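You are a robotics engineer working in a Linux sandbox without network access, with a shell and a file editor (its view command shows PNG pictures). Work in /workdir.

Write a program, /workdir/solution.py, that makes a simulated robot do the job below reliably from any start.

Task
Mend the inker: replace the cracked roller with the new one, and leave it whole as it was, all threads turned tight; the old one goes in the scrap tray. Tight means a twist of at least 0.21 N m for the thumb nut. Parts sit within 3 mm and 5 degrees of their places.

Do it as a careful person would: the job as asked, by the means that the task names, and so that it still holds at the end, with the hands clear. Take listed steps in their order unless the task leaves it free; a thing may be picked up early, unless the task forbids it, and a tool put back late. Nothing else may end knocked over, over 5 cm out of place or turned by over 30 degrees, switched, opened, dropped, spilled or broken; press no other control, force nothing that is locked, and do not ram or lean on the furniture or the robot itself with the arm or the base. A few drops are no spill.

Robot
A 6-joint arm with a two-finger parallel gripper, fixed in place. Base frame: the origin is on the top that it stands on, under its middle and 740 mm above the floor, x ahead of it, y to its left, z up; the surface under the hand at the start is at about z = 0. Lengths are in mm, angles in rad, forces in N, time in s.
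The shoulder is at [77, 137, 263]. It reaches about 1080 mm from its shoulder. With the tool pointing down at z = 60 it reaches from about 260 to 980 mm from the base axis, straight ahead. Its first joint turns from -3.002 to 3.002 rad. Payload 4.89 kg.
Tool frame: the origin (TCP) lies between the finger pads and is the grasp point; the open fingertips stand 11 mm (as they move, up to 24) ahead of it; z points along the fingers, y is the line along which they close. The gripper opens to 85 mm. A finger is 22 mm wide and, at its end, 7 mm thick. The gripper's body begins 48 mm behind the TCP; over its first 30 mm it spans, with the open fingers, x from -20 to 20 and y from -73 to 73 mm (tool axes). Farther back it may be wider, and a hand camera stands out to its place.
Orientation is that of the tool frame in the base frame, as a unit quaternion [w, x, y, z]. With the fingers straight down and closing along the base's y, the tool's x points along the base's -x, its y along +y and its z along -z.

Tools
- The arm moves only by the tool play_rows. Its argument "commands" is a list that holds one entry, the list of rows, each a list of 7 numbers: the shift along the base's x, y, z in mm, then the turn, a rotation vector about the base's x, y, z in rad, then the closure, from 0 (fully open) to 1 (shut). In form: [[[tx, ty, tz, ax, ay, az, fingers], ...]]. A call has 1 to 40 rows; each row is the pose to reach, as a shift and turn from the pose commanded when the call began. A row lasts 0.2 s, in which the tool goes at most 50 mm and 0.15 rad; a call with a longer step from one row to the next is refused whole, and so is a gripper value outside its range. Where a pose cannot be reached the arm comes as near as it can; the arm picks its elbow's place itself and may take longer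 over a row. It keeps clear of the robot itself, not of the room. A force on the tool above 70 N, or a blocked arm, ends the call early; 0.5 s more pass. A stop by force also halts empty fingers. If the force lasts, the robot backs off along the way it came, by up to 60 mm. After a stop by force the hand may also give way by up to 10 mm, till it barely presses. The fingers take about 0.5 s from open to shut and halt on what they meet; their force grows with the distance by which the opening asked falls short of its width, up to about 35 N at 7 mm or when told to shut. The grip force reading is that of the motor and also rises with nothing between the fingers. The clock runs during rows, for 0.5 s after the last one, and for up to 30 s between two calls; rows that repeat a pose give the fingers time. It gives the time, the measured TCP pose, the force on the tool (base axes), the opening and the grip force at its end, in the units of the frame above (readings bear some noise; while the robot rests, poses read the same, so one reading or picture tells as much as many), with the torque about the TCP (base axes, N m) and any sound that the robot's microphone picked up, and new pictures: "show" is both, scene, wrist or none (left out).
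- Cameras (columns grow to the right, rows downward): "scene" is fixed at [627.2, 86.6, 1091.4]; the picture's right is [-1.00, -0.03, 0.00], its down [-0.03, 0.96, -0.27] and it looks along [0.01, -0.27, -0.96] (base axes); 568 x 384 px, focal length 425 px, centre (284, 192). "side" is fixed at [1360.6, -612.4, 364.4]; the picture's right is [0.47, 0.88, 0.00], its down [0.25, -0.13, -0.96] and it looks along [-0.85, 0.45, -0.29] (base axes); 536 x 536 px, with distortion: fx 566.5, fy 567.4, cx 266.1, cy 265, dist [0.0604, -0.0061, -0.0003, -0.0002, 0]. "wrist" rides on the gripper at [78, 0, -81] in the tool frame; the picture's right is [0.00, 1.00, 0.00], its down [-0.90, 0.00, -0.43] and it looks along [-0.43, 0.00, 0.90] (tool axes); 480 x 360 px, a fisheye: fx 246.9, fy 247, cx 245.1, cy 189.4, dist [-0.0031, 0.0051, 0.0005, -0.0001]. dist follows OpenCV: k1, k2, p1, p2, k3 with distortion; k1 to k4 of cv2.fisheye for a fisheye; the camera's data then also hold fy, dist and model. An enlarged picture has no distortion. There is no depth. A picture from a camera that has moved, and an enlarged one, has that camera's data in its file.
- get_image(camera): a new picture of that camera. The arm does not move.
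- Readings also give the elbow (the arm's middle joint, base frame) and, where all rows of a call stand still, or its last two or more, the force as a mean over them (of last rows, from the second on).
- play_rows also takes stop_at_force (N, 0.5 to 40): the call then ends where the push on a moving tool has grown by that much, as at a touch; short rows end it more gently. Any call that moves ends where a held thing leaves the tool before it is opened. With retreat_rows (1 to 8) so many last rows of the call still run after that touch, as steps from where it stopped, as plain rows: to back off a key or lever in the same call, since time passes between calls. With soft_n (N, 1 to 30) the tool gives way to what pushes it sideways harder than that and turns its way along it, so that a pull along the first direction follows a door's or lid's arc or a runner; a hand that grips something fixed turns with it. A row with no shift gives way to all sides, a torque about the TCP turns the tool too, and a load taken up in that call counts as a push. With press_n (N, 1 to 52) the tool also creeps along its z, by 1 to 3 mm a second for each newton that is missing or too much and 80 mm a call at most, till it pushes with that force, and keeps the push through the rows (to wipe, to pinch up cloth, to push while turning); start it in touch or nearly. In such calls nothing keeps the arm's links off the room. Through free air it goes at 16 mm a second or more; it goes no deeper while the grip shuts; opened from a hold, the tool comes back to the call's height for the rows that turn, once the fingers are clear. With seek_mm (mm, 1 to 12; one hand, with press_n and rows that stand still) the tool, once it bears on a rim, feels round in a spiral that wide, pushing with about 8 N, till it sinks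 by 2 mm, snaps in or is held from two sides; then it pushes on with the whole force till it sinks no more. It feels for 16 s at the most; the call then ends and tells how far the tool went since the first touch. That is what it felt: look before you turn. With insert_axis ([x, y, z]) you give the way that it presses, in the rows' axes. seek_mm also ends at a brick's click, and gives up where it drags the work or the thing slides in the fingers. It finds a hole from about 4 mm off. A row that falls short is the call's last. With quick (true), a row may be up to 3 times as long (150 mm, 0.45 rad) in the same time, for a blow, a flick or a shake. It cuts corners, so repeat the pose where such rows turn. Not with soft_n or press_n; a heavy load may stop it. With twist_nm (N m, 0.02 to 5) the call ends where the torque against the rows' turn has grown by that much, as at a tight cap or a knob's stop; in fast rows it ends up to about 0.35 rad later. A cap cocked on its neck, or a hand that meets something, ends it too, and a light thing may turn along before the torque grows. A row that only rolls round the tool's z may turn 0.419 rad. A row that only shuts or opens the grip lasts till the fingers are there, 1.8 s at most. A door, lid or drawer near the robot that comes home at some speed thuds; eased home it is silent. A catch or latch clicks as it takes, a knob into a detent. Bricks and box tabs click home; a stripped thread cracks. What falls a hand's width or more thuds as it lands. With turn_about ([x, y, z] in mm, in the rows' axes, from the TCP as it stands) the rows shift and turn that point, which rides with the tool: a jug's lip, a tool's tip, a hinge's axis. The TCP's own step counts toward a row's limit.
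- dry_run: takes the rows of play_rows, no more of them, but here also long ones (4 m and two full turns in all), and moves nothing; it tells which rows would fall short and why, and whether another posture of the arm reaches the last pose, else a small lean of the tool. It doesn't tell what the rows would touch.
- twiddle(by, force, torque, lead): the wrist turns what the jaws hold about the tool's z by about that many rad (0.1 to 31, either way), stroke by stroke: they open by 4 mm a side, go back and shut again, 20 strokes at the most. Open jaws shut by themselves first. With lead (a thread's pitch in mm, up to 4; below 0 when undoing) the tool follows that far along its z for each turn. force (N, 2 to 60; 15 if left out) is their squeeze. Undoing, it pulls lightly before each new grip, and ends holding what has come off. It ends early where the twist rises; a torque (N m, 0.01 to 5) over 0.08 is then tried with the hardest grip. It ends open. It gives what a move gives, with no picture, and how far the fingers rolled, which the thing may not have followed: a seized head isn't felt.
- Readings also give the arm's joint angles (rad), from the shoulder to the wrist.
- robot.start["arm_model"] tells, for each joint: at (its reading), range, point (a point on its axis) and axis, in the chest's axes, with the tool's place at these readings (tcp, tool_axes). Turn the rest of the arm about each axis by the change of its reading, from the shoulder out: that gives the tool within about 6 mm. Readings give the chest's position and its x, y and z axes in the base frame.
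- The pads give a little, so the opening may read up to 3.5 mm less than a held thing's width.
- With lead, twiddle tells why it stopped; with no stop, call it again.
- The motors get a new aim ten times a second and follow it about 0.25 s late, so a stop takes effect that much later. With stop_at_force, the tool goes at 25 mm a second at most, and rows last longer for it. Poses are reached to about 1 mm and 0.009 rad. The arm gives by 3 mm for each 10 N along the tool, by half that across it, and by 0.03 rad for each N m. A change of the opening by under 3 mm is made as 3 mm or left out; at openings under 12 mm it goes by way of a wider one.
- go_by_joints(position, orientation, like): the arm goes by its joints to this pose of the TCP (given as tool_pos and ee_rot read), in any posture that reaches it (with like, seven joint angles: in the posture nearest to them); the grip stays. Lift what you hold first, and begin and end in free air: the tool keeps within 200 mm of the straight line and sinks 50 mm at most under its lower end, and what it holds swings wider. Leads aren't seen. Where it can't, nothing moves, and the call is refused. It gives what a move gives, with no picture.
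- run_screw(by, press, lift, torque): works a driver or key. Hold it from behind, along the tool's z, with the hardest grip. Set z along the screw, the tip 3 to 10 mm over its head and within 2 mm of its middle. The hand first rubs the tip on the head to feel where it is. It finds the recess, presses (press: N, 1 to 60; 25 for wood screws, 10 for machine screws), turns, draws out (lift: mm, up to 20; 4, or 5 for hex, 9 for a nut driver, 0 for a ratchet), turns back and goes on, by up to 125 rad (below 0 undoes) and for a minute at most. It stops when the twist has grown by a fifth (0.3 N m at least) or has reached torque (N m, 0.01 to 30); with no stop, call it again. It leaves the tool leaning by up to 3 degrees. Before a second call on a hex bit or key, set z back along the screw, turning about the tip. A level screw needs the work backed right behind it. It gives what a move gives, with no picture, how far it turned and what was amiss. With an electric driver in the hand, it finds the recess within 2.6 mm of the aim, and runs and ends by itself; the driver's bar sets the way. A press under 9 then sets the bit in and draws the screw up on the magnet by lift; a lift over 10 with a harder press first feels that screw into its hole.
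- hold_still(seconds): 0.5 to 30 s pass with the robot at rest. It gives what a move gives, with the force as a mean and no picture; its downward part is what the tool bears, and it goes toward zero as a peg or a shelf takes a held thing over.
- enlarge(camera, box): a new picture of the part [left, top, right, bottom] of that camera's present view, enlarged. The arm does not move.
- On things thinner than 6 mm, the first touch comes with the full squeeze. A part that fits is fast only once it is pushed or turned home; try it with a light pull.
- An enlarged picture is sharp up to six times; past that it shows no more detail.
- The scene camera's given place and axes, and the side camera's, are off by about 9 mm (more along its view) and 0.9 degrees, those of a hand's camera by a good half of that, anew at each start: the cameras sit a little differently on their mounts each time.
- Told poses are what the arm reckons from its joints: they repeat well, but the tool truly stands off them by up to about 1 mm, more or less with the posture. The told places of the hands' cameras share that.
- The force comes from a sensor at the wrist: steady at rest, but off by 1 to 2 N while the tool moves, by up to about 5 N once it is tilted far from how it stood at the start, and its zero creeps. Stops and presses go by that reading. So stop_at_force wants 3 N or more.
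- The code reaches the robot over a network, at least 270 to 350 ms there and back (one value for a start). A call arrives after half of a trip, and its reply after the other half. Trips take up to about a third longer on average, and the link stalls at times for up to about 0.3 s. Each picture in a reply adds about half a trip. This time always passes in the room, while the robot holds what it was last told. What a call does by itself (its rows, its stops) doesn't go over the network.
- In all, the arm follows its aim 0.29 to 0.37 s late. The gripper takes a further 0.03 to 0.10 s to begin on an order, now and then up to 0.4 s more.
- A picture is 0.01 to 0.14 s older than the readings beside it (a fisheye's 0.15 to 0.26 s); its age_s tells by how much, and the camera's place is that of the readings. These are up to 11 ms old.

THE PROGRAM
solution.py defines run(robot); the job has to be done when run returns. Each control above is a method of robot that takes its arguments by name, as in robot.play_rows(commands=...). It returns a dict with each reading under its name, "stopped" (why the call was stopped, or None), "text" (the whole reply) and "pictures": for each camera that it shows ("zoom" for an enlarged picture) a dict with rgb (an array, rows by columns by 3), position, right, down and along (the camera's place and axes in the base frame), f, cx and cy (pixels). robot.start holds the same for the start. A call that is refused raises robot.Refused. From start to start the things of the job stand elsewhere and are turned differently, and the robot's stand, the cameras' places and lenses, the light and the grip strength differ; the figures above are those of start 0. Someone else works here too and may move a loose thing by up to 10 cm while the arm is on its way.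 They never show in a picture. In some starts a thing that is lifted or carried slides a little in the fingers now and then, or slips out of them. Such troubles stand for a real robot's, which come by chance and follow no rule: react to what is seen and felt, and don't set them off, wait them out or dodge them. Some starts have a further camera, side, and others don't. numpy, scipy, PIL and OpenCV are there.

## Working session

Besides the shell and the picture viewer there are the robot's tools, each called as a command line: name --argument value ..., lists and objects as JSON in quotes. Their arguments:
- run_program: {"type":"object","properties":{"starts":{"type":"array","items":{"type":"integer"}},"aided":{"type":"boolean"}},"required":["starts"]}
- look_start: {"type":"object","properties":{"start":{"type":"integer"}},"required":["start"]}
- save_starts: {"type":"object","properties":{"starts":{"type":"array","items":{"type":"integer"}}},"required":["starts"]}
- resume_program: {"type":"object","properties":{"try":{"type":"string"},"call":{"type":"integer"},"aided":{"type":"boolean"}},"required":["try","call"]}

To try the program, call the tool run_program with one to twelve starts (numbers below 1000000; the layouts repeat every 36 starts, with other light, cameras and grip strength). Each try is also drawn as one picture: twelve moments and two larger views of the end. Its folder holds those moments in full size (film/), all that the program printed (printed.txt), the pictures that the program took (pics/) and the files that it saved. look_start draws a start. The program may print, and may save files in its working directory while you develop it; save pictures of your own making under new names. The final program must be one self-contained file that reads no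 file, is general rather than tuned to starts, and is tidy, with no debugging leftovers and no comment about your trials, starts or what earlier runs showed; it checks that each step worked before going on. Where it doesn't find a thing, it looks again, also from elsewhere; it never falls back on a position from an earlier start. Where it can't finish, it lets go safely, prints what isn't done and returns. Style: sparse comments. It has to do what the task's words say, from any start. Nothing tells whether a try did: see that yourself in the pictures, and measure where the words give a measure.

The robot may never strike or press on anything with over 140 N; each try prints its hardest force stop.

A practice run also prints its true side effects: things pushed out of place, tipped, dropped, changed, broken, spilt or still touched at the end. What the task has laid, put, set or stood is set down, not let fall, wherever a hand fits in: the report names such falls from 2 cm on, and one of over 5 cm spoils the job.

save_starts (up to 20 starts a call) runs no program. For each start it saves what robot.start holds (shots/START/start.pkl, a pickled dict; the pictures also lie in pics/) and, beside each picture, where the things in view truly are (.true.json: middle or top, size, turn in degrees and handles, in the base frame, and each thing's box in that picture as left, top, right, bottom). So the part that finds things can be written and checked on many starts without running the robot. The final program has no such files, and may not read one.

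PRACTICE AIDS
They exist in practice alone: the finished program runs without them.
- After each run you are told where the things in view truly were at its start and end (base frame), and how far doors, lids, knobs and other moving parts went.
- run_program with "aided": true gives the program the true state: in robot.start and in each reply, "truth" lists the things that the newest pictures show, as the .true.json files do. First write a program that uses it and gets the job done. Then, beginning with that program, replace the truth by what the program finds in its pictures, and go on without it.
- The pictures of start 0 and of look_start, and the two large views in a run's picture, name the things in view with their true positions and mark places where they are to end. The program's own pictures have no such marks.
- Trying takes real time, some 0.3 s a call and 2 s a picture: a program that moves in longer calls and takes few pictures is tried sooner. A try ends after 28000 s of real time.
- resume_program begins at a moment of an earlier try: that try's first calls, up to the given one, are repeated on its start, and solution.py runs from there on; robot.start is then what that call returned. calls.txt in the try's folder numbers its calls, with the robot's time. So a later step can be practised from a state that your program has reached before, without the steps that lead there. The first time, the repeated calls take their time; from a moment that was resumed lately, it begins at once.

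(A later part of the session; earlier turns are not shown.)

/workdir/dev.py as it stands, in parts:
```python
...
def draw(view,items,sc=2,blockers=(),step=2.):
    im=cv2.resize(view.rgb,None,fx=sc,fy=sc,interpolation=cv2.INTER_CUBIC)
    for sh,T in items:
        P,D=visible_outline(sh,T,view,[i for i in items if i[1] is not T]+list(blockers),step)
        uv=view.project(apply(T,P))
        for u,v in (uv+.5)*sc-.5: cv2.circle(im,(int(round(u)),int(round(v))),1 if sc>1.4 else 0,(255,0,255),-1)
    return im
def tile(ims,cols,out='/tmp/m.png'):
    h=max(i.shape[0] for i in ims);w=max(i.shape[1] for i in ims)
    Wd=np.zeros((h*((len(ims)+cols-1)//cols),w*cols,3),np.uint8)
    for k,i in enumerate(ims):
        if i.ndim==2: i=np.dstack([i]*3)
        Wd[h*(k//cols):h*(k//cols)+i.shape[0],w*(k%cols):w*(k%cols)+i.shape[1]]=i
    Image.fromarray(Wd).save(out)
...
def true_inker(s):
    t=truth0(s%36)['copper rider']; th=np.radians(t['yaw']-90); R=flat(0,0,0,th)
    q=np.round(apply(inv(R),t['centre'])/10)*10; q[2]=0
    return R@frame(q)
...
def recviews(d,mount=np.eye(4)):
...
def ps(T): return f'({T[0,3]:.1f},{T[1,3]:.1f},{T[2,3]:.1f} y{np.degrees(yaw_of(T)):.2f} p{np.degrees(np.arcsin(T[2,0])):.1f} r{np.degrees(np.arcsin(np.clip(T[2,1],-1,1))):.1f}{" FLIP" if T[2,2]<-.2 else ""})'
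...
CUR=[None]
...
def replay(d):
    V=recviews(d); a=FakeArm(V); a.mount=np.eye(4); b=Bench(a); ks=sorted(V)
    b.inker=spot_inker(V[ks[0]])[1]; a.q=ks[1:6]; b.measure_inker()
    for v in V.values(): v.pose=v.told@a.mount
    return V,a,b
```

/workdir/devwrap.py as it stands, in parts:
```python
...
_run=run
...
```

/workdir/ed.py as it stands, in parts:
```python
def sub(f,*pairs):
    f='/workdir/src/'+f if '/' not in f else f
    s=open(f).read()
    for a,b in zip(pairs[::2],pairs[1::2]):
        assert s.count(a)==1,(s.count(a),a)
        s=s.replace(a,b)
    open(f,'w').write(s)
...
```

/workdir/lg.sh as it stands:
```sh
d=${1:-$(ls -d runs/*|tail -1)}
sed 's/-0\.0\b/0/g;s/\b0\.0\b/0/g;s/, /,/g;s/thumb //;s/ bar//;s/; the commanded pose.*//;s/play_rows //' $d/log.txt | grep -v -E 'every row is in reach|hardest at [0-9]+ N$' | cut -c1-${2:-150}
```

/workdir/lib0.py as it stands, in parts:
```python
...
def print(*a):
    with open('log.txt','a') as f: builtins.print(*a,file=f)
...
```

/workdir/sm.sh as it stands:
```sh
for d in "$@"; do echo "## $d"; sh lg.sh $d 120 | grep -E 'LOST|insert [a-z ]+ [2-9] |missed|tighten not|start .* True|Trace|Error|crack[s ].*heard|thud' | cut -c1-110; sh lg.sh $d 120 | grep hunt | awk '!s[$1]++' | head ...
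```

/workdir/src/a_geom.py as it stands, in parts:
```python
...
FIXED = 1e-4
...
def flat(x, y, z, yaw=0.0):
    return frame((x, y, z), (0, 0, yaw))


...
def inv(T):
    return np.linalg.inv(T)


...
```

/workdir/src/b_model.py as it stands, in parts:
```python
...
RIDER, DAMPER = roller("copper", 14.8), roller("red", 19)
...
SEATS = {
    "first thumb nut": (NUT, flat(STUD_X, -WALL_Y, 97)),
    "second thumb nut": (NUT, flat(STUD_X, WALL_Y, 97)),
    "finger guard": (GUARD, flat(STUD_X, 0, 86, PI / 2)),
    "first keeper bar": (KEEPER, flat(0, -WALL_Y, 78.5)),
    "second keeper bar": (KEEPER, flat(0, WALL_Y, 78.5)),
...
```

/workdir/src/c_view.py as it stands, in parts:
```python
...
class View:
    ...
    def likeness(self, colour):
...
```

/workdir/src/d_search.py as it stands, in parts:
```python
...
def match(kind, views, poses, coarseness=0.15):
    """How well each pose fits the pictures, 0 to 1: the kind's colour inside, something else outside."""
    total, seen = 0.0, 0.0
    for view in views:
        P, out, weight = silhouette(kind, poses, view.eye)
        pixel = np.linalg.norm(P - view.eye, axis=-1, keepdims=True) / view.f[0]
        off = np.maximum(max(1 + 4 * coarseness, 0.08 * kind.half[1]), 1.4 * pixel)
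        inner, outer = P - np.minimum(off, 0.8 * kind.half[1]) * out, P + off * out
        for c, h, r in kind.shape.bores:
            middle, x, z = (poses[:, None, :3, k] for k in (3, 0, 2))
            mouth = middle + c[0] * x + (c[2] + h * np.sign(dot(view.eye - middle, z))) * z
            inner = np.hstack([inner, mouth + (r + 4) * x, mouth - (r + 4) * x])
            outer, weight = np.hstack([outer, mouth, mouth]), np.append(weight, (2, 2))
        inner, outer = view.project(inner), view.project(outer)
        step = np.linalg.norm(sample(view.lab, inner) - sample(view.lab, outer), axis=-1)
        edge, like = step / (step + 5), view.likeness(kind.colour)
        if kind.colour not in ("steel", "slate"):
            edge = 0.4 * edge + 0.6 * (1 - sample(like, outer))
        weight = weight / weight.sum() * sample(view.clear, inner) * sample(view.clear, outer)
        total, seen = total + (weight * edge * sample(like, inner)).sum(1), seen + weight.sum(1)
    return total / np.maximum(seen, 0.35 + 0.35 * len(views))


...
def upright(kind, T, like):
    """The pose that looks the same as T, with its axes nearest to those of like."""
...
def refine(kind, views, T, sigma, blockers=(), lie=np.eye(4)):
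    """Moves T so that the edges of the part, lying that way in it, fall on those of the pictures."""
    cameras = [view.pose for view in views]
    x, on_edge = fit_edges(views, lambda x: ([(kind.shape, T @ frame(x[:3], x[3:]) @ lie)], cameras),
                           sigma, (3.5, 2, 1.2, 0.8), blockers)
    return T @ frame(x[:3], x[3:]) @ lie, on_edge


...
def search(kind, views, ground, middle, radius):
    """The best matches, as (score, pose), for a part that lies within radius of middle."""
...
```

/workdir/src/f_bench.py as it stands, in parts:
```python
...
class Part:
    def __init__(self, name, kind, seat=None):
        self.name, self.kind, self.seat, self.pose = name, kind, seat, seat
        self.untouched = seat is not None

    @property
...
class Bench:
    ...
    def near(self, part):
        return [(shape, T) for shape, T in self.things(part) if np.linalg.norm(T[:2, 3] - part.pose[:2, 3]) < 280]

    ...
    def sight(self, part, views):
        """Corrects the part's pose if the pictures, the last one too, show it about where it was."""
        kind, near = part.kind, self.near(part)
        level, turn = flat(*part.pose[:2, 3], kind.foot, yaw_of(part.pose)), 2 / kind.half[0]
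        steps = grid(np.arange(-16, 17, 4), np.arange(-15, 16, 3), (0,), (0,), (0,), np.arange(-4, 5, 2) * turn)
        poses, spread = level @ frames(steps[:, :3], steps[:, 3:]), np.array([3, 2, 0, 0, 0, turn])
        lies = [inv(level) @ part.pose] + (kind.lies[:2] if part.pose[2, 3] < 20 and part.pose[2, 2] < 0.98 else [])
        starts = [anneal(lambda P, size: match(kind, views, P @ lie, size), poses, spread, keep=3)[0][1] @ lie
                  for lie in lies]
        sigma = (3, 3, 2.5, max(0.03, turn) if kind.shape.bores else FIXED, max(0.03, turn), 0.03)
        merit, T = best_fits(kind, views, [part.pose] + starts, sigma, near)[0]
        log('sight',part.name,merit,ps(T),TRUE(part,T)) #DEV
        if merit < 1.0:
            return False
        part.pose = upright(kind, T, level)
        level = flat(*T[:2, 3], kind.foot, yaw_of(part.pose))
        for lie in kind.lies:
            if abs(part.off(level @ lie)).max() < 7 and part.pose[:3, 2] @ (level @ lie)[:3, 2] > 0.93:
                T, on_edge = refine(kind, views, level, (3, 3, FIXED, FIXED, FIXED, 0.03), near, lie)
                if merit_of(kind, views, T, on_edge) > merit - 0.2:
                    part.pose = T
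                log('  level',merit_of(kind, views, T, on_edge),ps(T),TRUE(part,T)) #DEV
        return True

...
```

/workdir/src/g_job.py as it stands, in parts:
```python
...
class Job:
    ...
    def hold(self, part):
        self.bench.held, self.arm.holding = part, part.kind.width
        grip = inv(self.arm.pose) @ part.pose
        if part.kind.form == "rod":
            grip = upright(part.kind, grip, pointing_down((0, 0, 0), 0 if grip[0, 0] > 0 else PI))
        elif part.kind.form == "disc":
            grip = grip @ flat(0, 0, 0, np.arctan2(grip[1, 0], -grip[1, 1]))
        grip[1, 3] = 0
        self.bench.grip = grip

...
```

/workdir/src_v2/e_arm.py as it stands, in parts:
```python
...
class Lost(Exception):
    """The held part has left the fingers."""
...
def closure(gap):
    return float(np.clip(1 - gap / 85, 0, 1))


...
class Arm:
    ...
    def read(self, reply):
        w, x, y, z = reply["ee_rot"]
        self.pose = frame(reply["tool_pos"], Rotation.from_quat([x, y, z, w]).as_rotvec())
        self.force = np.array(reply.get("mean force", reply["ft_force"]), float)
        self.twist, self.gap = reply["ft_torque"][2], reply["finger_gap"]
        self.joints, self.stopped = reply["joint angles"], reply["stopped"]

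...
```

```bash
cd /workdir && cat > /tmp/t1.py <<'E'
exec(open('dev.py').read())
ims=[];l=[]
for d,k in (('runs/015_start13',279),('runs/014_start10',293),('runs/014_start8',279)):
    V,a,b=replay(d); v=V[k]; p=b.parts['copper rider']
    for n in list(SEATS)[:5]: b.parts[n].pose=None
    ims.append(draw(v,[(RIDER.shape,p.seat)],1.25,b.near(p))); l.append(cv2.resize((v.likeness('copper')*255).astype(np.uint8),None,fx=1.25,fy=1.25))
    T,oe=refine(RIDER,[v],p.seat,(.3,.3,.3,FIXED,FIXED,FIXED),b.near(p)); print(match(RIDER,[v],T[None],.05),oe.mean())
tile(ims+l,3)
E
python3 /tmp/t1.py
```

```text
calib 11 0.66 (580.0,-155.7,0.0 y45.01 p0.0 r0.0) (2.2,0.2,-0.6 y0.58 p-0.3 r0.3)
[0.33347426] 0.6741071428571429
calib 11 0.7 (579.8,-155.5,0.0 y45.13 p0.0 r0.0) (4.8,-4.5,4.0 y-0.11 p0.5 r-0.4)
[0.23440943] 0.7577092511013216
calib 11 0.69 (580.1,-155.8,0.0 y44.94 p0.0 r0.0) (1.1,-1.8,1.9 y-0.02 p0.5 r0.1)
[0.33225886] 0.7892376681614349
```

View /tmp/m.png

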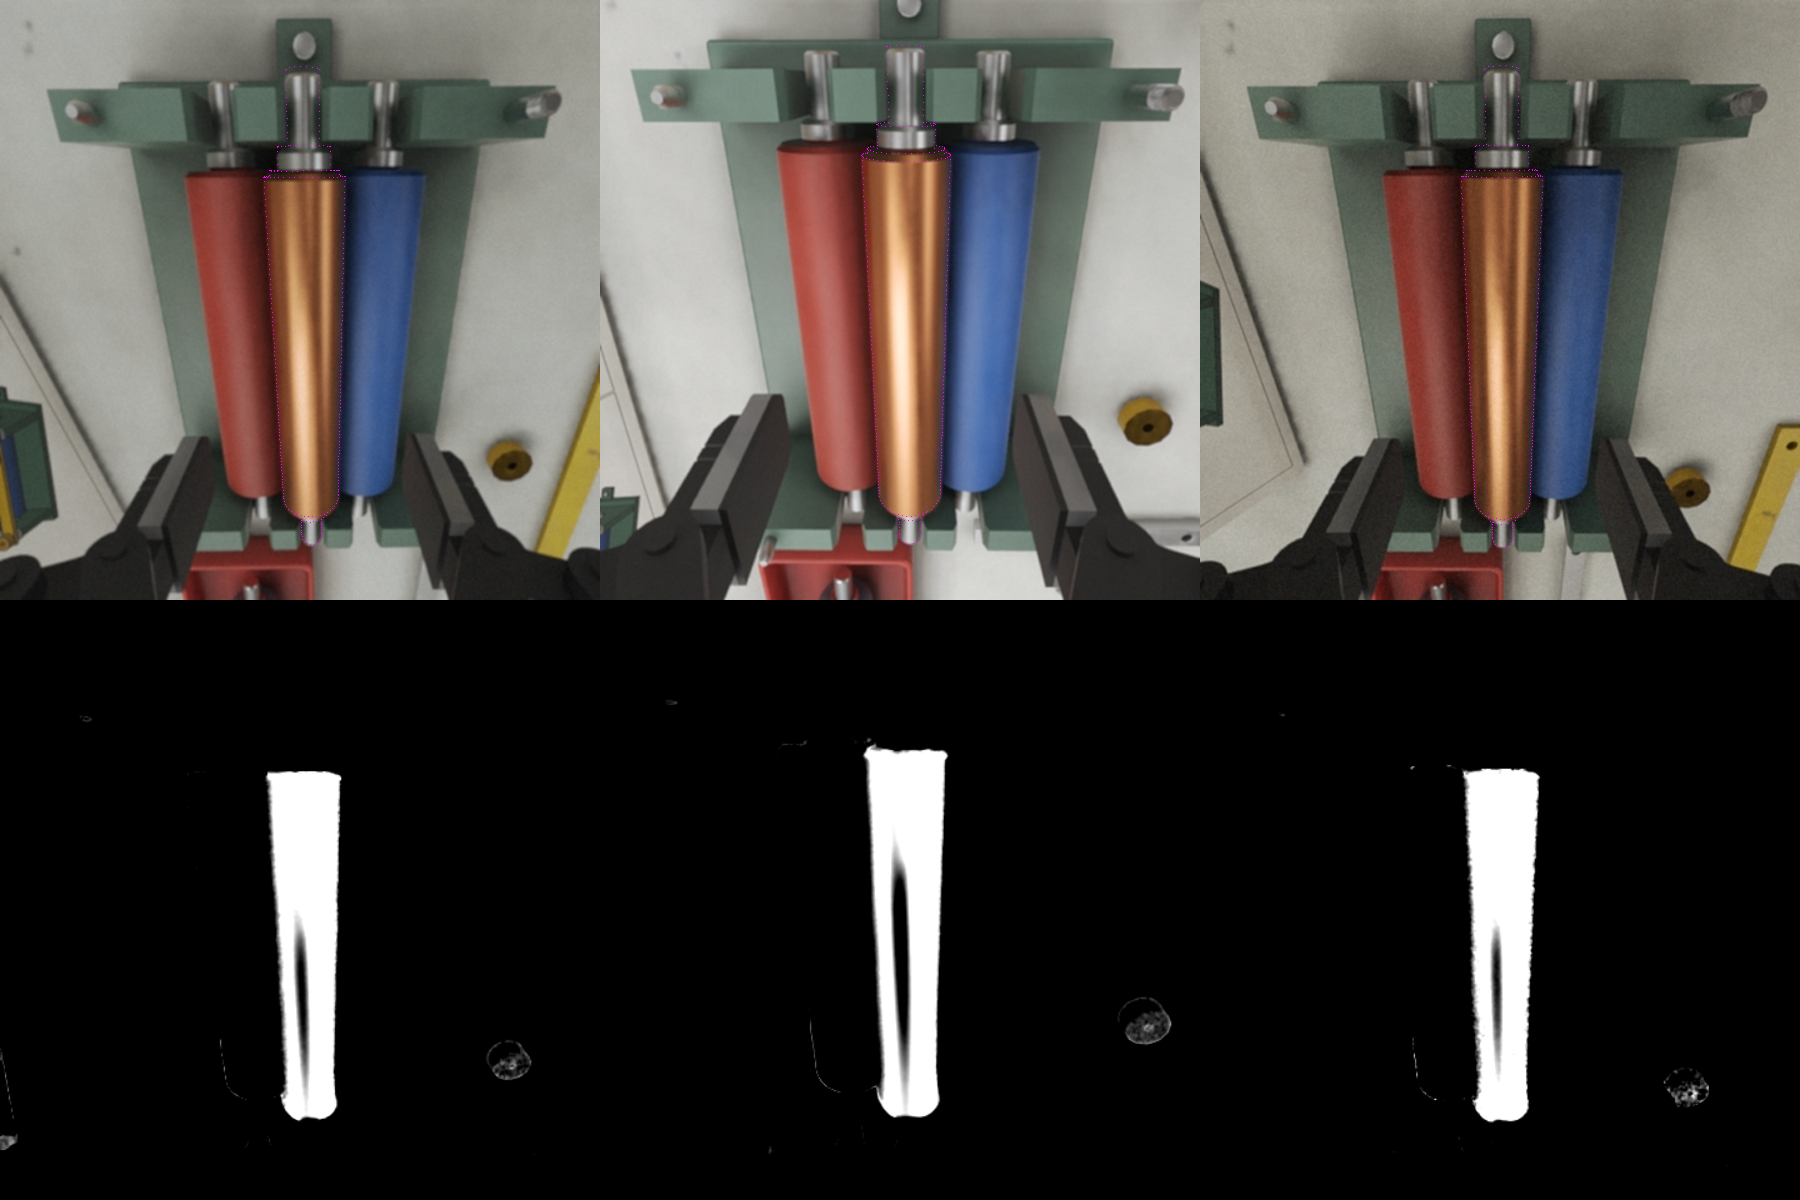

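```bash
cd /workdir && python3 - <<'E'
from ed import *
sub('d_search.py','''        inner, outer = P - np.minimum(off, 0.8 * kind.half[1]) * out, P + off * out
''','''        depth = np.clip(off, 0.22 * kind.half[1] * (kind.form == "rod"), 0.8 * kind.half[1])
        inner, outer = P - depth * out, P + off * out
''')
sub('f_bench.py','''        self.untouched = seat is not None
''','''        self.untouched, self.merit = seat is not None, 0.0
''',
'''        """Corrects the part's pose if the pictures, the last one too, show it about where it was."""''',
'''        """Corrects the part's pose if the pictures show it about where it was, and about as clearly."""''',
'''        if merit < 1.0:
            return False
        part.pose = upright(kind, T, level)
''','''        if merit < max(1.0, part.merit - 0.45):
            part.merit = 0.0
            return False
        part.pose, part.merit = upright(kind, T, level), merit
''')
sub('g_job.py','''        self.bench.held, self.arm.holding = part, part.kind.width
''','''        self.bench.held, self.arm.holding, part.merit = part, part.kind.width, 0.0
''')
E
cat > /tmp/resight.py <<'E'
import re,sys
exec(open('dev.py').read())
for d in sys.argv[2:]:
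    log=lambda *a:None; V,a,b=replay(d); out=[]
    log=lambda *a: out.append(f'{a[2]:.2f} {a[4][4:]}') if a[0]=='sight' else None
    for l in open(d+'/log.txt'):
        m=re.match(r'\[(\d+)\] (?:sight|survey) (.*?) ([\d.]+) \(([-\d.]+),([-\d.]+),([-\d.]+) y([-\d.]+)',l)
        if m:
            p=b.parts[m.group(2)]; p.merit=0
            v=CUR[0]=V[int(m.group(1))]; p.pose=flat(*map(float,m.group(4,5,6)),np.radians(float(m.group(7))))
            if 'sight' in l and re.search(sys.argv[1],p.name): out.append('| '+m.group(3)+'>'); b.sight(p,[v])
    print(d[-7:],''.join(out).replace(', ',','))
E
(python3 /tmp/resight.py 'rider|new' runs/015_start13 runs/014_start1 > /tmp/o1 & python3 /tmp/resight.py 'rider|new' runs/014_start10 runs/014_start8 >/tmp/o2; wait); cat /tmp/o1 /tmp/o2
cat > inject.py <<'E'

_SLIP=dict(left=None,n=0,part=None)
_P,_MAX,_WHO=0.55,9,lambda part:True
def DEV(robot):
    rnd=np.random.default_rng(int(abs(robot.start['pictures']['scene']['position'][0])*100)+_SEED)
    hold,play,start=Job.hold,Arm.play,Job.start_thread
    def hold2(self,part):
        hold(self,part)
        _SLIP['left']=int(rnd.integers(4,46)) if rnd.random()<_P and _SLIP['n']<_MAX and _WHO(part) else None
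        _SLIP['job']=self
    def play2(self,rows,**o):
        if self.holding and _SLIP['left'] is not None and 'press_n' not in o:
            if _SLIP['left']<=len(rows):
                rows=[list(r) for r in rows[:_SLIP['left']+2]]; c=closure(self.holding+5)
                for r in rows[-2:]: r[6]=c
                _SLIP['left']=None; _SLIP['n']+=1; self.holding=None
                play(self,rows,**o); play(self,[[0]*6+[c]]*2)
                log('INJECT',ps(inv(_SLIP['job'].bench.inker)@self.pose))
                raise Lost()
            _SLIP['left']-=len(rows)
        elif 'press_n' in o: _SLIP['left']=None
        return play(self,rows,**o)
    Job.hold,Arm.play=hold2,play2
    _run(robot)
_SEED=0
E
sed -i "s/'LOST|/'LOST|INJECT|/" sm.sh; sh build.sh inject.py
```

```text
start13 | 1.68>1.79 [0.3,0.3,-2.0] t0| 1.63>1.81 [0.1,0.0,-1.3] t0| 1.65>1.82 [0.1,0.2,-1.2] t0| 1.73>1.74 [0.8,-0.2,0.3] t0| 1.67>1.77 [0.3,0.3,-2.0] t0| 1.72>1.82 [0.3,-0.0,-1.7] t0| 1.0>1.59 [0.6,-0.5,0.4] t0| 1.02>1.59 [0.5,-0.4,-0.2] t0| 1.06>1.76 [1.0,-0.8,1.8] t0| 1.04>1.67 [0.3,-0.9,1.5] t0
_start1 | 1.73>1.76 [0.2,0.7,-2.0] t0| 1.2>1.81 [-0.1,0.1,-0.9] t6| 1.67>1.81 [-0.5,-0.0,0.3] t6| 1.74>1.76 [0.7,-0.1,-0.5] t0| 1.73>1.74 [0.4,0.7,-1.9] t0| 1.75>1.75 [0.3,0.6,-1.5] t0| 1.24>1.79 [0.4,-0.3,2.3] t0
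start10 | 1.66>1.71 [-0.1,0.5,-2.8] t0| 1.49>1.74 [-0.1,0.3,-0.6] t3| 1.52>1.79 [-0.4,0.1,-0.3] t3| 1.77>1.83 [-0.6,0.1,0.2] t0| 1.72>1.75 [0.1,0.2,-3.0] t0| 0.13>0.17 [-62.6,8.6,-3.7] t111| 0.16>0.33 [-53.8,26.0,-0.8] t111| 1.56>1.79 [0.8,-0.1,-2.1] t111| 1.55>1.73 [0.3,0.3,-1.4] t111| 1.05>1.55 [0.3,-1.0,-3.5] t116| 1.12>1.62 [-0.2,-0.1,-2.0] t116| 1.2>1.82 [2.5,-3.2,-3.1] t116| 1.73>1.80 [-0.1,-0.6,-1.6] t116| 1.68>1.74 [0.2,-0.1,-2.5] t116| 1.7>1.75 [0.2,0.0,-1.3] t116| 1.1>1.68 [-0.2,0.1,2.1] t116
_start8 | 1.67>1.77 [0.5,-0.2,-1.5] t0| 1.61>1.77 [1.0,-0.3,-1.2] t0| 1.68>1.82 [0.6,-0.0,-0.8] t0| 1.8>1.81 [0.7,-0.1,0.2] t0| 1.62>1.74 [0.7,-0.2,-1.5] t0| 1.75>1.75 [0.5,-0.3,-1.4] t0| 1.08>1.66 [0.3,-0.1,1.7] t0
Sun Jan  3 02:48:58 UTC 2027
```

run_program --starts '[24,25,26,28,30,31,32,33]' --aided true

```text
start 24: the program ran to its end; ended at 1437 s after 677 calls; force stops 0; side effects: none; picture: runs/016_start24/film.png
truly, at the start (base frame, mm): damper roller middle [524.0, -141.0, 42.0], turned 135.0 degrees; new roller middle [522.0, 95.0, 19.0], turned 115.0 degrees; copper rider middle [544.0, -120.0, 60.0], turned 135.0 degrees; keeper bar middle [612.0, -188.0, 78.0], turned 135.0 degrees; keeper bar middle [477.0, -52.0, 78.0], turned 135.0 degrees; finger guard middle [591.0, -74.0, 86.0], turned 135.0 degrees; thumb nut middle [659.0, -141.0, 95.0], turned 135.0 degrees; thumb nut middle [523.0, -6.0, 95.0], turned 135.0 degrees; cracked roller middle [565.0, -100.0, 42.0], turned 135.0 degrees; scrap tray inside top [728.0, -375.0, 4.0], turned 135.0 degrees; inker leaflet middle [346.0, -297.0, 133.0], turned 135.0 degrees
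truly, at the end (base frame, mm): damper roller middle [524.0, -141.0, 42.0], turned 135.0 degrees; new roller middle [565.0, -100.0, 42.0], turned 135.0 degrees; copper rider middle [544.0, -120.0, 60.0], turned 135.0 degrees; keeper bar middle [613.0, -189.0, 78.0], turned 135.0 degrees; keeper bar middle [477.0, -52.0, 78.0], turned 135.0 degrees; finger guard middle [591.0, -74.0, 86.0], turned 135.0 degrees; thumb nut middle [659.0, -141.0, 95.0], turned -167.0 degrees; thumb nut middle [523.0, -6.0, 95.0], turned -52.0 degrees; cracked roller middle [729.0, -375.0, 23.0], turned 134.0 degrees; scrap tray inside top [729.0, -375.0, 4.0], turned 135.0 degrees; scrap tray middle [729.0, -375.0, 15.0], turned 135.0 degrees; chemical bottle middle [658.0, -714.0, 107.0], turned 125.0 degrees; inker leaflet middle [346.0, -297.0, 133.0], turned 135.0 degrees
The inker is mended.

start 25: the program ran to its end; ended at 1131 s after 551 calls; force stops 0; side effects: none; picture: runs/016_start25/film.png
truly, at the start (base frame, mm): damper roller middle [524.0, -141.0, 42.0], turned 135.0 degrees; new roller middle [432.0, 157.0, 27.0], turned -151.0 degrees; copper rider middle [544.0, -120.0, 60.0], turned 135.0 degrees; keeper bar middle [612.0, -188.0, 78.0], turned 135.0 degrees; keeper bar middle [477.0, -52.0, 78.0], turned 135.0 degrees; finger guard middle [591.0, -74.0, 86.0], turned 135.0 degrees; thumb nut middle [659.0, -141.0, 95.0], turned 135.0 degrees; thumb nut middle [523.0, -6.0, 95.0], turned 135.0 degrees; cracked roller middle [565.0, -100.0, 42.0], turned 135.0 degrees; scrap tray inside top [728.0, -375.0, 4.0], turned 135.0 degrees; inker leaflet middle [329.0, -288.0, 133.0], turned 151.0 degrees; roller cradle middle [369.0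, 185.0, 19.0], turned 103.0 degrees
truly, at the end (base frame, mm): damper roller middle [524.0, -141.0, 42.0], turned 135.0 degrees; new roller middle [565.0, -99.0, 42.0], turned -45.0 degrees; copper rider middle [545.0, -120.0, 61.0], turned 135.0 degrees; keeper bar middle [613.0, -188.0, 78.0], turned 135.0 degrees; keeper bar middle [477.0, -52.0, 78.0], turned 135.0 degrees; finger guard middle [591.0, -74.0, 86.0], turned 135.0 degrees; thumb nut middle [659.0, -141.0, 95.0], turned -65.0 degrees; thumb nut middle [523.0, -6.0, 95.0], turned -63.0 degrees; cracked roller middle [730.0, -375.0, 23.0], turned 135.0 degrees; scrap tray inside top [729.0, -375.0, 4.0], turned 135.0 degrees; scrap tray middle [729.0, -375.0, 15.0], turned 135.0 degrees; chemical bottle middle [658.0, -714.0, 107.0], turned 125.0 degrees; inker leaflet middle [329.0, -288.0, 133.0], turned 151.0 degrees
The inker is mended.

start 26: the program ran to its end; ended at 1351 s after 681 calls; force stops 0; side effects: none; picture: runs/016_start26/film.png
truly, at the start (base frame, mm): damper roller middle [524.0, -141.0, 42.0], turned 135.0 degrees; new roller middle [483.0, 176.0, 19.0], turned -94.0 degrees; copper rider middle [544.0, -120.0, 60.0], turned 135.0 degrees; keeper bar middle [612.0, -188.0, 78.0], turned 135.0 degrees; keeper bar middle [477.0, -52.0, 78.0], turned 135.0 degrees; finger guard middle [591.0, -74.0, 86.0], turned 135.0 degrees; thumb nut middle [659.0, -141.0, 95.0], turned 135.0 degrees; thumb nut middle [523.0, -6.0, 95.0], turned 135.0 degrees; cracked roller middle [565.0, -100.0, 42.0], turned 135.0 degrees; scrap tray inside top [728.0, -375.0, 4.0], turned 135.0 degrees; inker leaflet middle [417.0, -384.0, 133.0], turned 150.0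 degrees
truly, at the end (base frame, mm): damper roller middle [524.0, -141.0, 42.0], turned 135.0 degrees; new roller middle [565.0, -100.0, 42.0], turned -45.0 degrees; copper rider middle [545.0, -120.0, 60.0], turned 135.0 degrees; keeper bar middle [613.0, -188.0, 78.0], turned 135.0 degrees; keeper bar middle [477.0, -52.0, 78.0], turned 135.0 degrees; finger guard middle [591.0, -74.0, 86.0], turned 135.0 degrees; thumb nut middle [659.0, -141.0, 95.0], turned 71.0 degrees; thumb nut middle [523.0, -6.0, 95.0], turned -51.0 degrees; cracked roller middle [730.0, -375.0, 23.0], turned 135.0 degrees; scrap tray inside top [729.0, -375.0, 4.0], turned 135.0 degrees; scrap tray middle [729.0, -375.0, 15.0], turned 135.0 degrees; inker leaflet middle [417.0, -384.0, 133.0], turned 150.0 degrees; chemical bottle middle [658.0, -714.0, 107.0], turned 125.0 degrees
The inker is mended.

start 28: the program ran to its end; ended at 1268 s after 646 calls; force stops 0; side effects: none; picture: runs/016_start28/film.png
truly, at the start (base frame, mm): damper roller middle [418.0, -35.0, 42.0], turned 135.0 degrees; new roller middle [290.0, 167.0, 19.0], turned -118.0 degrees; copper rider middle [438.0, -14.0, 60.0], turned 135.0 degrees; keeper bar middle [506.0, -82.0, 78.0], turned 135.0 degrees; keeper bar middle [371.0, 54.0, 78.0], turned 135.0 degrees; finger guard middle [485.0, 33.0, 86.0], turned 135.0 degrees; thumb nut middle [553.0, -35.0, 95.0], turned 135.0 degrees; thumb nut middle [417.0, 100.0, 95.0], turned 135.0 degrees; cracked roller middle [459.0, 6.0, 42.0], turned 135.0 degrees; scrap tray inside top [622.0, -269.0, 4.0], turned 135.0 degrees; inker leaflet middle [322.0, -266.0, 133.0], turned 130.0 degrees; scrap tray middle [622.0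, -269.0, 15.0], turned 135.0 degrees
truly, at the end (base frame, mm): damper roller middle [418.0, -35.0, 42.0], turned 135.0 degrees; new roller middle [459.0, 7.0, 42.0], turned -45.0 degrees; copper rider middle [439.0, -14.0, 60.0], turned 135.0 degrees; keeper bar middle [507.0, -82.0, 78.0], turned 135.0 degrees; keeper bar middle [370.0, 54.0, 78.0], turned 135.0 degrees; finger guard middle [485.0, 33.0, 86.0], turned 135.0 degrees; thumb nut middle [553.0, -35.0, 95.0], turned -62.0 degrees; thumb nut middle [417.0, 100.0, 95.0], turned -80.0 degrees; cracked roller middle [622.0, -265.0, 23.0], turned 135.0 degrees; scrap tray inside top [623.0, -269.0, 4.0], turned 135.0 degrees; scrap tray middle [623.0, -269.0, 15.0], turned 135.0 degrees; inker leaflet middle [322.0, -266.0, 133.0], turned 130.0 degrees; chemical bottle middle [552.0, -608.0, 107.0], turned 125.0 degrees
The inker is mended.

start 30: the program ran to its end; ended at 857 s after 427 calls; force stops 0; side effects: none; picture: runs/016_start30/film.png
truly, at the start (base frame, mm): damper roller middle [453.0, -141.0, 42.0], turned 135.0 degrees; new roller middle [262.0, 215.0, 26.0], turned 45.0 degrees; copper rider middle [474.0, -120.0, 60.0], turned 135.0 degrees; keeper bar middle [542.0, -188.0, 78.0], turned 135.0 degrees; keeper bar middle [406.0, -52.0, 78.0], turned 135.0 degrees; finger guard middle [520.0, -74.0, 86.0], turned 135.0 degrees; thumb nut middle [588.0, -141.0, 95.0], turned 135.0 degrees; thumb nut middle [453.0, -6.0, 95.0], turned 135.0 degrees; cracked roller middle [494.0, -100.0, 42.0], turned 135.0 degrees; scrap tray inside top [658.0, -375.0, 4.0], turned 135.0 degrees; inker leaflet middle [330.0, -382.0, 133.0], turned 137.0 degrees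; scrap tray middle [658.0, -375.0, 15.0], turned 135.0 degrees
truly, at the end (base frame, mm): damper roller middle [453.0, -141.0, 42.0], turned 135.0 degrees; new roller middle [495.0, -100.0, 42.0], turned 135.0 degrees; copper rider middle [474.0, -120.0, 60.0], turned 135.0 degrees; keeper bar middle [589.0, -203.0, 7.0], turned 145.0 degrees; keeper bar middle [406.0, -52.0, 78.0], turned 135.0 degrees; finger guard middle [593.0, -2.0, 3.0], turned 135.0 degrees; thumb nut middle [634.0, -121.0, 7.0], turned 103.0 degrees; thumb nut middle [465.0, 69.0, 7.0], turned -58.0 degrees; cracked roller middle [660.0, -375.0, 23.0], turned 134.0 degrees; scrap tray inside top [658.0, -375.0, 4.0], turned 135.0 degrees; scrap tray middle [658.0, -375.0, 15.0], turned 135.0 degrees; inker leaflet middle [330.0, -382.0, 133.0], turned 137.0 degrees
Stopped: there is no way to take the first keeper bar where it lies. Not done: refit the first keeper bar; refit the finger guard; screw the second thumb nut tight; screw the first thumb nut tight; check the scrap tray.

start 31: the program ran to its end; ended at 608 s after 289 calls; force stops 0; side effects: inker roller new on the floor; picture: runs/016_start31/film.png
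truly, at the start (base frame, mm): damper roller middle [489.0, -105.0, 42.0], turned 135.0 degrees; new roller middle [374.0, 203.0, 19.0], turned -52.0 degrees; copper rider middle [509.0, -85.0, 60.0], turned 135.0 degrees; keeper bar middle [577.0, -153.0, 78.0], turned 135.0 degrees; keeper bar middle [441.0, -17.0, 78.0], turned 135.0 degrees; finger guard middle [556.0, -38.0, 86.0], turned 135.0 degrees; thumb nut middle [624.0, -106.0, 95.0], turned 135.0 degrees; thumb nut middle [488.0, 30.0, 95.0], turned 135.0 degrees; cracked roller middle [530.0, -64.0, 42.0], turned 135.0 degrees; scrap tray inside top [693.0, -339.0, 4.0], turned 135.0 degrees; inker leaflet middle [368.0, -352.0, 133.0], turned 138.0 degrees; scrap tray middle [693.0, -339.0, 15.0], turned 135.0 degrees; chemical bottle middle [622.0, -679.0, 107.0], turned 125.0 degrees
truly, at the end (base frame, mm): damper roller middle [489.0, -105.0, 42.0], turned 135.0 degrees; new roller middle [1502.0, 948.0, -721.0], turned -128.0 degrees; copper rider middle [785.0, -204.0, 15.0], turned 135.0 degrees; keeper bar middle [725.0, -222.0, 4.0], turned -134.0 degrees; keeper bar middle [592.0, 12.0, 4.0], turned 43.0 degrees; finger guard middle [633.0, 51.0, 3.0], turned 135.0 degrees; thumb nut middle [684.0, -79.0, 7.0], turned 12.0 degrees; thumb nut middle [548.0, 90.0, 7.0], turned -112.0 degrees; cracked roller middle [693.0, -338.0, 23.0], turned 135.0 degrees; scrap tray inside top [693.0, -339.0, 4.0], turned 135.0 degrees; roller cradle middle [286.0, 131.0, 19.0], turned 133.0 degrees
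Stopped: the new roller was not found. Not done: fit the new roller; refit the copper rider; refit the second keeper bar; refit the first keeper bar; refit the finger guard; screw the second thumb nut tight; screw the first thumb nut tight; check the scrap tray.

start 32: the program ran to its end; ended at 1009 s after 532 calls; force stops 1, the hardest at 88 N; side effects: none; picture: runs/016_start32/film.png
truly, at the start (base frame, mm): damper roller middle [321.0, -420.0, 42.0], turned 90.0 degrees; new roller middle [472.0, -372.0, 19.0], turned -74.0 degrees; copper rider middle [350.0, -420.0, 60.0], turned 90.0 degrees; keeper bar middle [350.0, -516.0, 78.0], turned 90.0 degrees; keeper bar middle [350.0, -324.0, 78.0], turned 90.0 degrees; finger guard middle [416.0, -420.0, 86.0], turned 90.0 degrees; thumb nut middle [416.0, -516.0, 95.0], turned 90.0 degrees; thumb nut middle [416.0, -324.0, 95.0], turned 90.0 degrees; cracked roller middle [379.0, -420.0, 42.0], turned 90.0 degrees; scrap tray inside top [300.0, -730.0, 4.0], turned 90.0 degrees; roller cradle middle [350.0, -110.0, 19.0], turned 90.0 degrees; inker leaflet middle [82.0, -460.0, 133.0], turned 80.0 degrees
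truly, at the end (base frame, mm): damper roller middle [321.0, -420.0, 42.0], turned 90.0 degrees; new roller middle [379.0, -420.0, 42.0], turned -90.0 degrees; copper rider middle [350.0, -420.0, 60.0], turned 90.0 degrees; keeper bar middle [350.0, -516.0, 78.0], turned 90.0 degrees; keeper bar middle [350.0, -324.0, 78.0], turned 90.0 degrees; finger guard middle [416.0, -420.0, 86.0], turned 90.0 degrees; thumb nut middle [471.0, -560.0, 7.0], turned -32.0 degrees; thumb nut middle [389.0, -262.0, 7.0], turned 146.0 degrees; cracked roller middle [303.0, -730.0, 23.0], turned 90.0 degrees; scrap tray inside top [301.0, -730.0, 4.0], turned 90.0 degrees; roller cradle middle [374.0, -102.0, 19.0], turned 87.0 degrees; inker leaflet middle [82.0, -460.0, 133.0], turned 80.0 degrees
Stopped: row 1 steps farther than a row can; nothing moved. Not done: screw the second thumb nut tight; screw the first thumb nut tight; check the scrap tray.

start 33: the program ran to its end; ended at 1533 s after 777 calls; force stops 0; side effects: none; picture: runs/016_start33/film.png
truly, at the start (base frame, mm): damper roller middle [453.0, -141.0, 42.0], turned 135.0 degrees; new roller middle [414.0, 124.0, 19.0], turned -58.0 degrees; copper rider middle [474.0, -120.0, 60.0], turned 135.0 degrees; keeper bar middle [542.0, -188.0, 78.0], turned 135.0 degrees; keeper bar middle [406.0, -52.0, 78.0], turned 135.0 degrees; finger guard middle [520.0, -74.0, 86.0], turned 135.0 degrees; thumb nut middle [588.0, -141.0, 95.0], turned 135.0 degrees; thumb nut middle [453.0, -6.0, 95.0], turned 135.0 degrees; cracked roller middle [494.0, -100.0, 42.0], turned 135.0 degrees; scrap tray inside top [658.0, -375.0, 4.0], turned 135.0 degrees
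truly, at the end (base frame, mm): damper roller middle [453.0, -141.0, 42.0], turned 135.0 degrees; new roller middle [494.0, -100.0, 42.0], turned -45.0 degrees; copper rider middle [474.0, -121.0, 60.0], turned 135.0 degrees; keeper bar middle [541.0, -188.0, 78.0], turned 135.0 degrees; keeper bar middle [406.0, -52.0, 78.0], turned 135.0 degrees; finger guard middle [520.0, -74.0, 86.0], turned 135.0 degrees; thumb nut middle [588.0, -141.0, 95.0], turned 135.0 degrees; thumb nut middle [453.0, -6.0, 95.0], turned -73.0 degrees; cracked roller middle [652.0, -392.0, 23.0], turned 141.0 degrees; scrap tray inside top [649.0, -391.0, 4.0], turned 141.0 degrees; scrap tray middle [649.0, -391.0, 15.0], turned 141.0 degrees; chemical bottle middle [587.0, -714.0, 107.0], turned 125.0 degrees; inker leaflet middle [296.0, -304.0, 133.0], turned 138.0 degrees
The inker is mended.
```

```bash
cd /workdir; for d in runs/016_*; do echo "## $d"; sh lg.sh $d 120 | awk '/==/{s=$3" "$4" "$5} /INJECT/{printf "%s %s %s; ",$1,s,$3}'; echo; sh sm.sh $d | grep -E 'missed|insert|tighten|start '; done; echo; sh lg.sh runs/016_start30 | tail -8;  sh lg.sh runs/016_start32 200| tail -16
```

```text
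## runs/016_start24
[67] first nut park (65.6,-95.7,135.7; [86] first nut park (86.2,-97.5,143.6; [156] second nut park (65.9,95.9,133.9; [185] second nut park (159.7,40.1,104.6; [221] first keeper park (88.2,-263.2,143.1; [274] cracked roller scrap (-48.9,-310.8,78.8; [317] new roller insert (29.1,-0.9,87.4; [439] finger guard insert (150.8,-100.3,143.4; [460] finger guard insert (65.9,-0.3,120.4; 
## runs/016_start25
[159] finger guard park (168.5,0.1,28.4; [275] copper rider insert (160.4,-290.0,151.1; 
## runs/016_start26
[177] first keeper park (64.0,-272.4,108.5; [210] copper rider park (65.2,-157.9,155.4; [234] copper rider park (58.5,-201.6,189.9; [305] new roller insert (111.9,151.3,151.4; [321] new roller insert (137.6,193.6,150.7; [335] new roller insert (137.7,193.4,48.8; [353] new roller insert (29.6,0.8,100.6; [367] new roller insert (29.2,0,81.0; [388] new roller insert (29.0,0.2,90.5; 
## runs/016_start28
[155] finger guard park (183.8,59.7,29.4; [188] second keeper park (65.4,57.3,142.9; [227] copper rider park (64.3,-330.5,90.8; [264] cracked roller scrap (-48.2,-307.9,82.2; [283] cracked roller scrap (-48.8,-306.9,33.5; [297] cracked roller scrap (-48.6,-307.2,57.6; [337] new roller insert (29.1,-0.2,122.5; [358] new roller insert (29.3,-0.3,77.5; [395] copper rider insert (64.9,-329.8,55.4; 
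## runs/016_start30
[71] first nut park (115.7,-114.7,144.4; [134] second nut park (128.2,139.5,55.5; [170] first keeper park (28.0,-199.2,143.4; [212] copper rider park (79.7,-280.3,140.1; [271] new roller insert (41.8,83.1,155.7; [324] copper rider insert (-0.1,0.1,100.5; [338] copper rider insert (0.3,-0.4,107.0; [359] copper rider insert (0.2,-0.4,92.5; [373] copper rider insert (0.2,-0.4,110.0; 
## runs/016_start31
[246] new roller insert (65.0,136.0,150.9; 
## runs/016_start32
[134] second nut park (112.8,152.5,144.5; [196] second keeper park (111.5,257.6,34.8; [214] copper rider park (103.5,-299.7,45.7; [249] cracked roller scrap (-48.9,-309.6,150.9; [312] copper rider insert (0.5,-1.1,113.4; [328] copper rider insert (-0.2,0,156.4; [349] copper rider insert (-0.2,-1.1,96.3; [370] copper rider insert (-0.1,-0.3,104.2; [390] copper rider insert (-0.3,-0.3,110.8; 
[512] missed 234.83 41.6
## runs/016_start33
[70] first nut park (72.2,-101.8,144.1; [142] second nut park (160.0,79.8,95.9; [175] first keeper park (-23.0,-96.0,121.7; [194] first keeper park (64.1,-273.5,128.2; [229] copper rider park (71.1,-197.5,155.4; [310] copper rider park (7.4,-184.4,58.9; [367] cracked roller scrap (28.9,-0.3,80.5; [383] cracked roller scrap (-66.6,-318.7,150.5; [402] cracked roller scrap (-66.6,-318.3,35.2; 
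[248] missed 18.8 43.0
[260] missed 18.7 43.0
[272] missed 6.8 43.0
[283] missed 13.0 43.8
[296] missed 12.81 43.0
[322] missed 12.71 44.1
[334] missed 12.7 44.4

[412] grip second keeper 1.4 (22.8,-0.1,-20.2 y-0.1 p0.7 r0.1) ERR [0.4,0.5,0.1] t0
[414] grip second keeper 1.36 (22.8,-0.1,-20.3 y-0.1 p0.6 r0.1) ERR [-0.3,0,-0.5] t0
[418] grip second keeper 1.28 (22.9,0,-20.3 y-0.1 p0.6 r0.4) ERR [0.1,0.3,-0.7] t0
[418] insert second keeper 0 left -0.16 spare 0 [[-0.2,0.7,-0.2],[0.6,0,-0.2]] [0.2,-0.3,1.5]
[422] sight second keeper 1.63 (405.9,-51.9,78.3 y45.4 p0.1 r-0.3) ERR [-0.1,0.1,0.3] t0
[422] == first keeper insert
[425] sight first keeper 1.7 (588.7,-203.1,4.3 y54.8 p-1.8 r24.6) ERR [-0.3,-0.1,-2.7] t26
[427] cpu 39.5
[507] plan second nut (0,0,17.3 y-30.0 p0.0 r0.0 FLIP) 41.4
[510] sight second nut 1.52 (378.2,-259.1,5.1 y-47.4 p0.0 r0.1 FLIP) ERR [0.2,-0.1,-0.4] t180
[510]   level 1.46 (378.3,-259.0,5.0 y-82.7 p0.0 r0 FLIP) ERR [0.3,0,-0.5] t180
[511]   ! stopped in row 17: the force on the tool passed its limit at 88 N (the readings are from after the stop)
[512] missed 234.83 41.6
[516] sight second nut 1.59 (378.1,-259.3,4.8 y-82.7 p0.0 r0.8 FLIP) ERR [0.1,-0.3,-0.7] t180
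[516]   level 1.62 (378.1,-259.2,5.0 y-82.7 p0 r0 FLIP) ERR [0.1,-0.2,-0.5] t180
[517] plan second nut (-10.2,0,-20.7 y180.0 p35.0 r0.0) 41.4
[520] sight second nut 0.4 (378.1,-260.1,3.9 y-42.7 p1.7 r3.3 FLIP) ERR [0.1,-1.0,-1.6] t180
[524] sight second nut 1.53 (378.1,-258.9,6.0 y-96.8 p0.4 r-1.0) ERR [0.1,0,-2.5] t180
[524]   level 1.52 (378.1,-258.3,8.0 y-82.7 p0 r0.0) ERR [0.1,0.7,-0.5] t180
[525] plan second nut (0,0,17.3 y150.0 p0.0 r0.0 FLIP) 41.4
[528] sight second nut 1.43 (378.1,-259.0,5.2 y-82.7 p0.2 r0.1 FLIP) ERR [0.1,0,-0.3] t180
[528]   level 1.42 (378.1,-259.1,5.0 y-82.7 p0.0 r0 FLIP) ERR [0.1,-0.1,-0.5] t180
[529]   ! out of reach,approached as far as the arm can: row 8 (row 8: the arm would meet the robot's body; short by 4.0 mm and 0.14 rad)
[531] cpu 49.19
```

```bash
cd /workdir && sh lg.sh runs/016_start33 110 | awk -F'[][]' '$2>=229 && $2<=262' | grep -v level; cat > /tmp/t1.py <<'E'
exec(open('dev.py').read())
V=recviews('runs/016_start33'); ims=[V[k].rgb for k in V if 240<=k<=246][:2]
V=recviews('runs/016_start32'); ims+=[V[k].rgb for k in (506,510,516,520,524,528)]
tile([cv2.resize(i,(360,360)) for i in ims],4)
E
python3 /tmp/t1.py;  sh lg.sh runs/016_start32 110 | awk -F'[][]' '($2>=134 && $2<=150) || $2==506'
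```

```text
[229] INJECT (71.1,-197.5,155.4 y89.9 p-0.4 r0.2 FLIP)
[229] LOST copper rider (664.5,-208.6,155.4 y135.1 p-0.4 r0.2 FLIP)
[231] == copper rider park
[234] sight copper rider 0.43 (641.8,-209.7,49.9 y134.3 p16.9 r-0.1) ERR [13.8,43.3,34.9] t64
[238] hunt copper rider 1.59 (628.9,-252.4,14.3 y166.1 p1.2 r-0.7) ERR [0.9,0.6,-0.7] t64
[238] hunt copper rider 1.58 (628.8,-252.4,14.3 y166.4 p0.5 r-0.8) ERR [0.8,0.6,-0.7] t64
[238] hunt copper rider 1.58 (628.8,-252.4,14.3 y166.2 p0.8 r0.1) ERR [0.8,0.6,-0.7] t64
[241] sight copper rider 1.62 (628.5,-251.9,15.4 y166.4 p0.5 r0) ERR [0.5,1.1,0.4] t64
[242] plan copper rider (20.0,0,19.1 y0.0 p0.0 r0.0 FLIP) 43.6
[245] sight copper rider 1.66 (628.5,-251.8,16.0 y166.4 p0.7 r0) ERR [0.5,1.2,1.0] t64
[248] missed 18.8 43.0
[252] sight copper rider 1.63 (628.5,-251.9,15.9 y166.5 p0.7 r0) ERR [0.5,1.1,0.9] t64
[253] plan copper rider (20.0,0,19.1 y180.0 p0.0 r0.0 FLIP) 43.6
[257] sight copper rider 1.66 (628.7,-252.2,15.7 y166.4 p0.2 r0.0) ERR [0.7,0.8,0.7] t64
[260] missed 18.7 43.0
[134] INJECT (112.8,152.5,144.5 y-82.8 p0.2 r0.0 FLIP)
[134] LOST second nut (463.3,-266.9,144.5 y-82.7 p0.2 r0.0 FLIP)
[139] sight second nut 0 (460.1,-269.1,7.5 y-83.1 p8.8 r5.3) ERR [82.2,-10.3,-1.0] t180
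[144] hunt second nut 1.66 (378.5,-258.8,5.1 y60.9 p-0.5 r0.8) ERR [0.4,0.2,-3.4] t180
[144] hunt second nut 1.65 (378.5,-258.8,5.1 y153.3 p0.5 r0.5) ERR [0.5,0.2,-3.4] t180
[144] hunt second nut 1.62 (378.3,-258.5,7.0 y81.6 p-7.3 r77.4) ERR [-1.1,0.7,-0.3] t180
[147] sight second nut 1.6 (378.0,-259.3,4.9 y-82.7 p0.1 r0.8 FLIP) ERR [0.1,-0.3,-0.6] t180
[147]   level 1.62 (378.1,-259.2,5.0 y-82.7 p0.0 r0.0 FLIP) ERR [0.1,-0.2,-0.5] t180
[149] survey scrap tray 0.8 (302.9,-732.3,22.0 y89.9 p0.0 r0.0)
[149] survey cradle 0.73 (349.6,-111.8,4.0 y91.6 p0.0 r0.0)
[149] survey new roller 0.95 (493.7,-366.1,19.0 y105.3 p0.0 r0.0)
[149] == finger guard park
[150] plan finger guard (0,0,19.3 y0.0 p0.0 r0.0 FLIP) 36.0
[506] sight second nut 1.57 (378.2,-258.8,6.0 y-48.6 p-0.6 r-0.4) ERR [0.2,0.2,-2.5] t180
[506]   level 1.49 (378.2,-258.2,8.0 y-82.7 p0.0 r0.0) ERR [0.2,0.8,-0.5] t180
```

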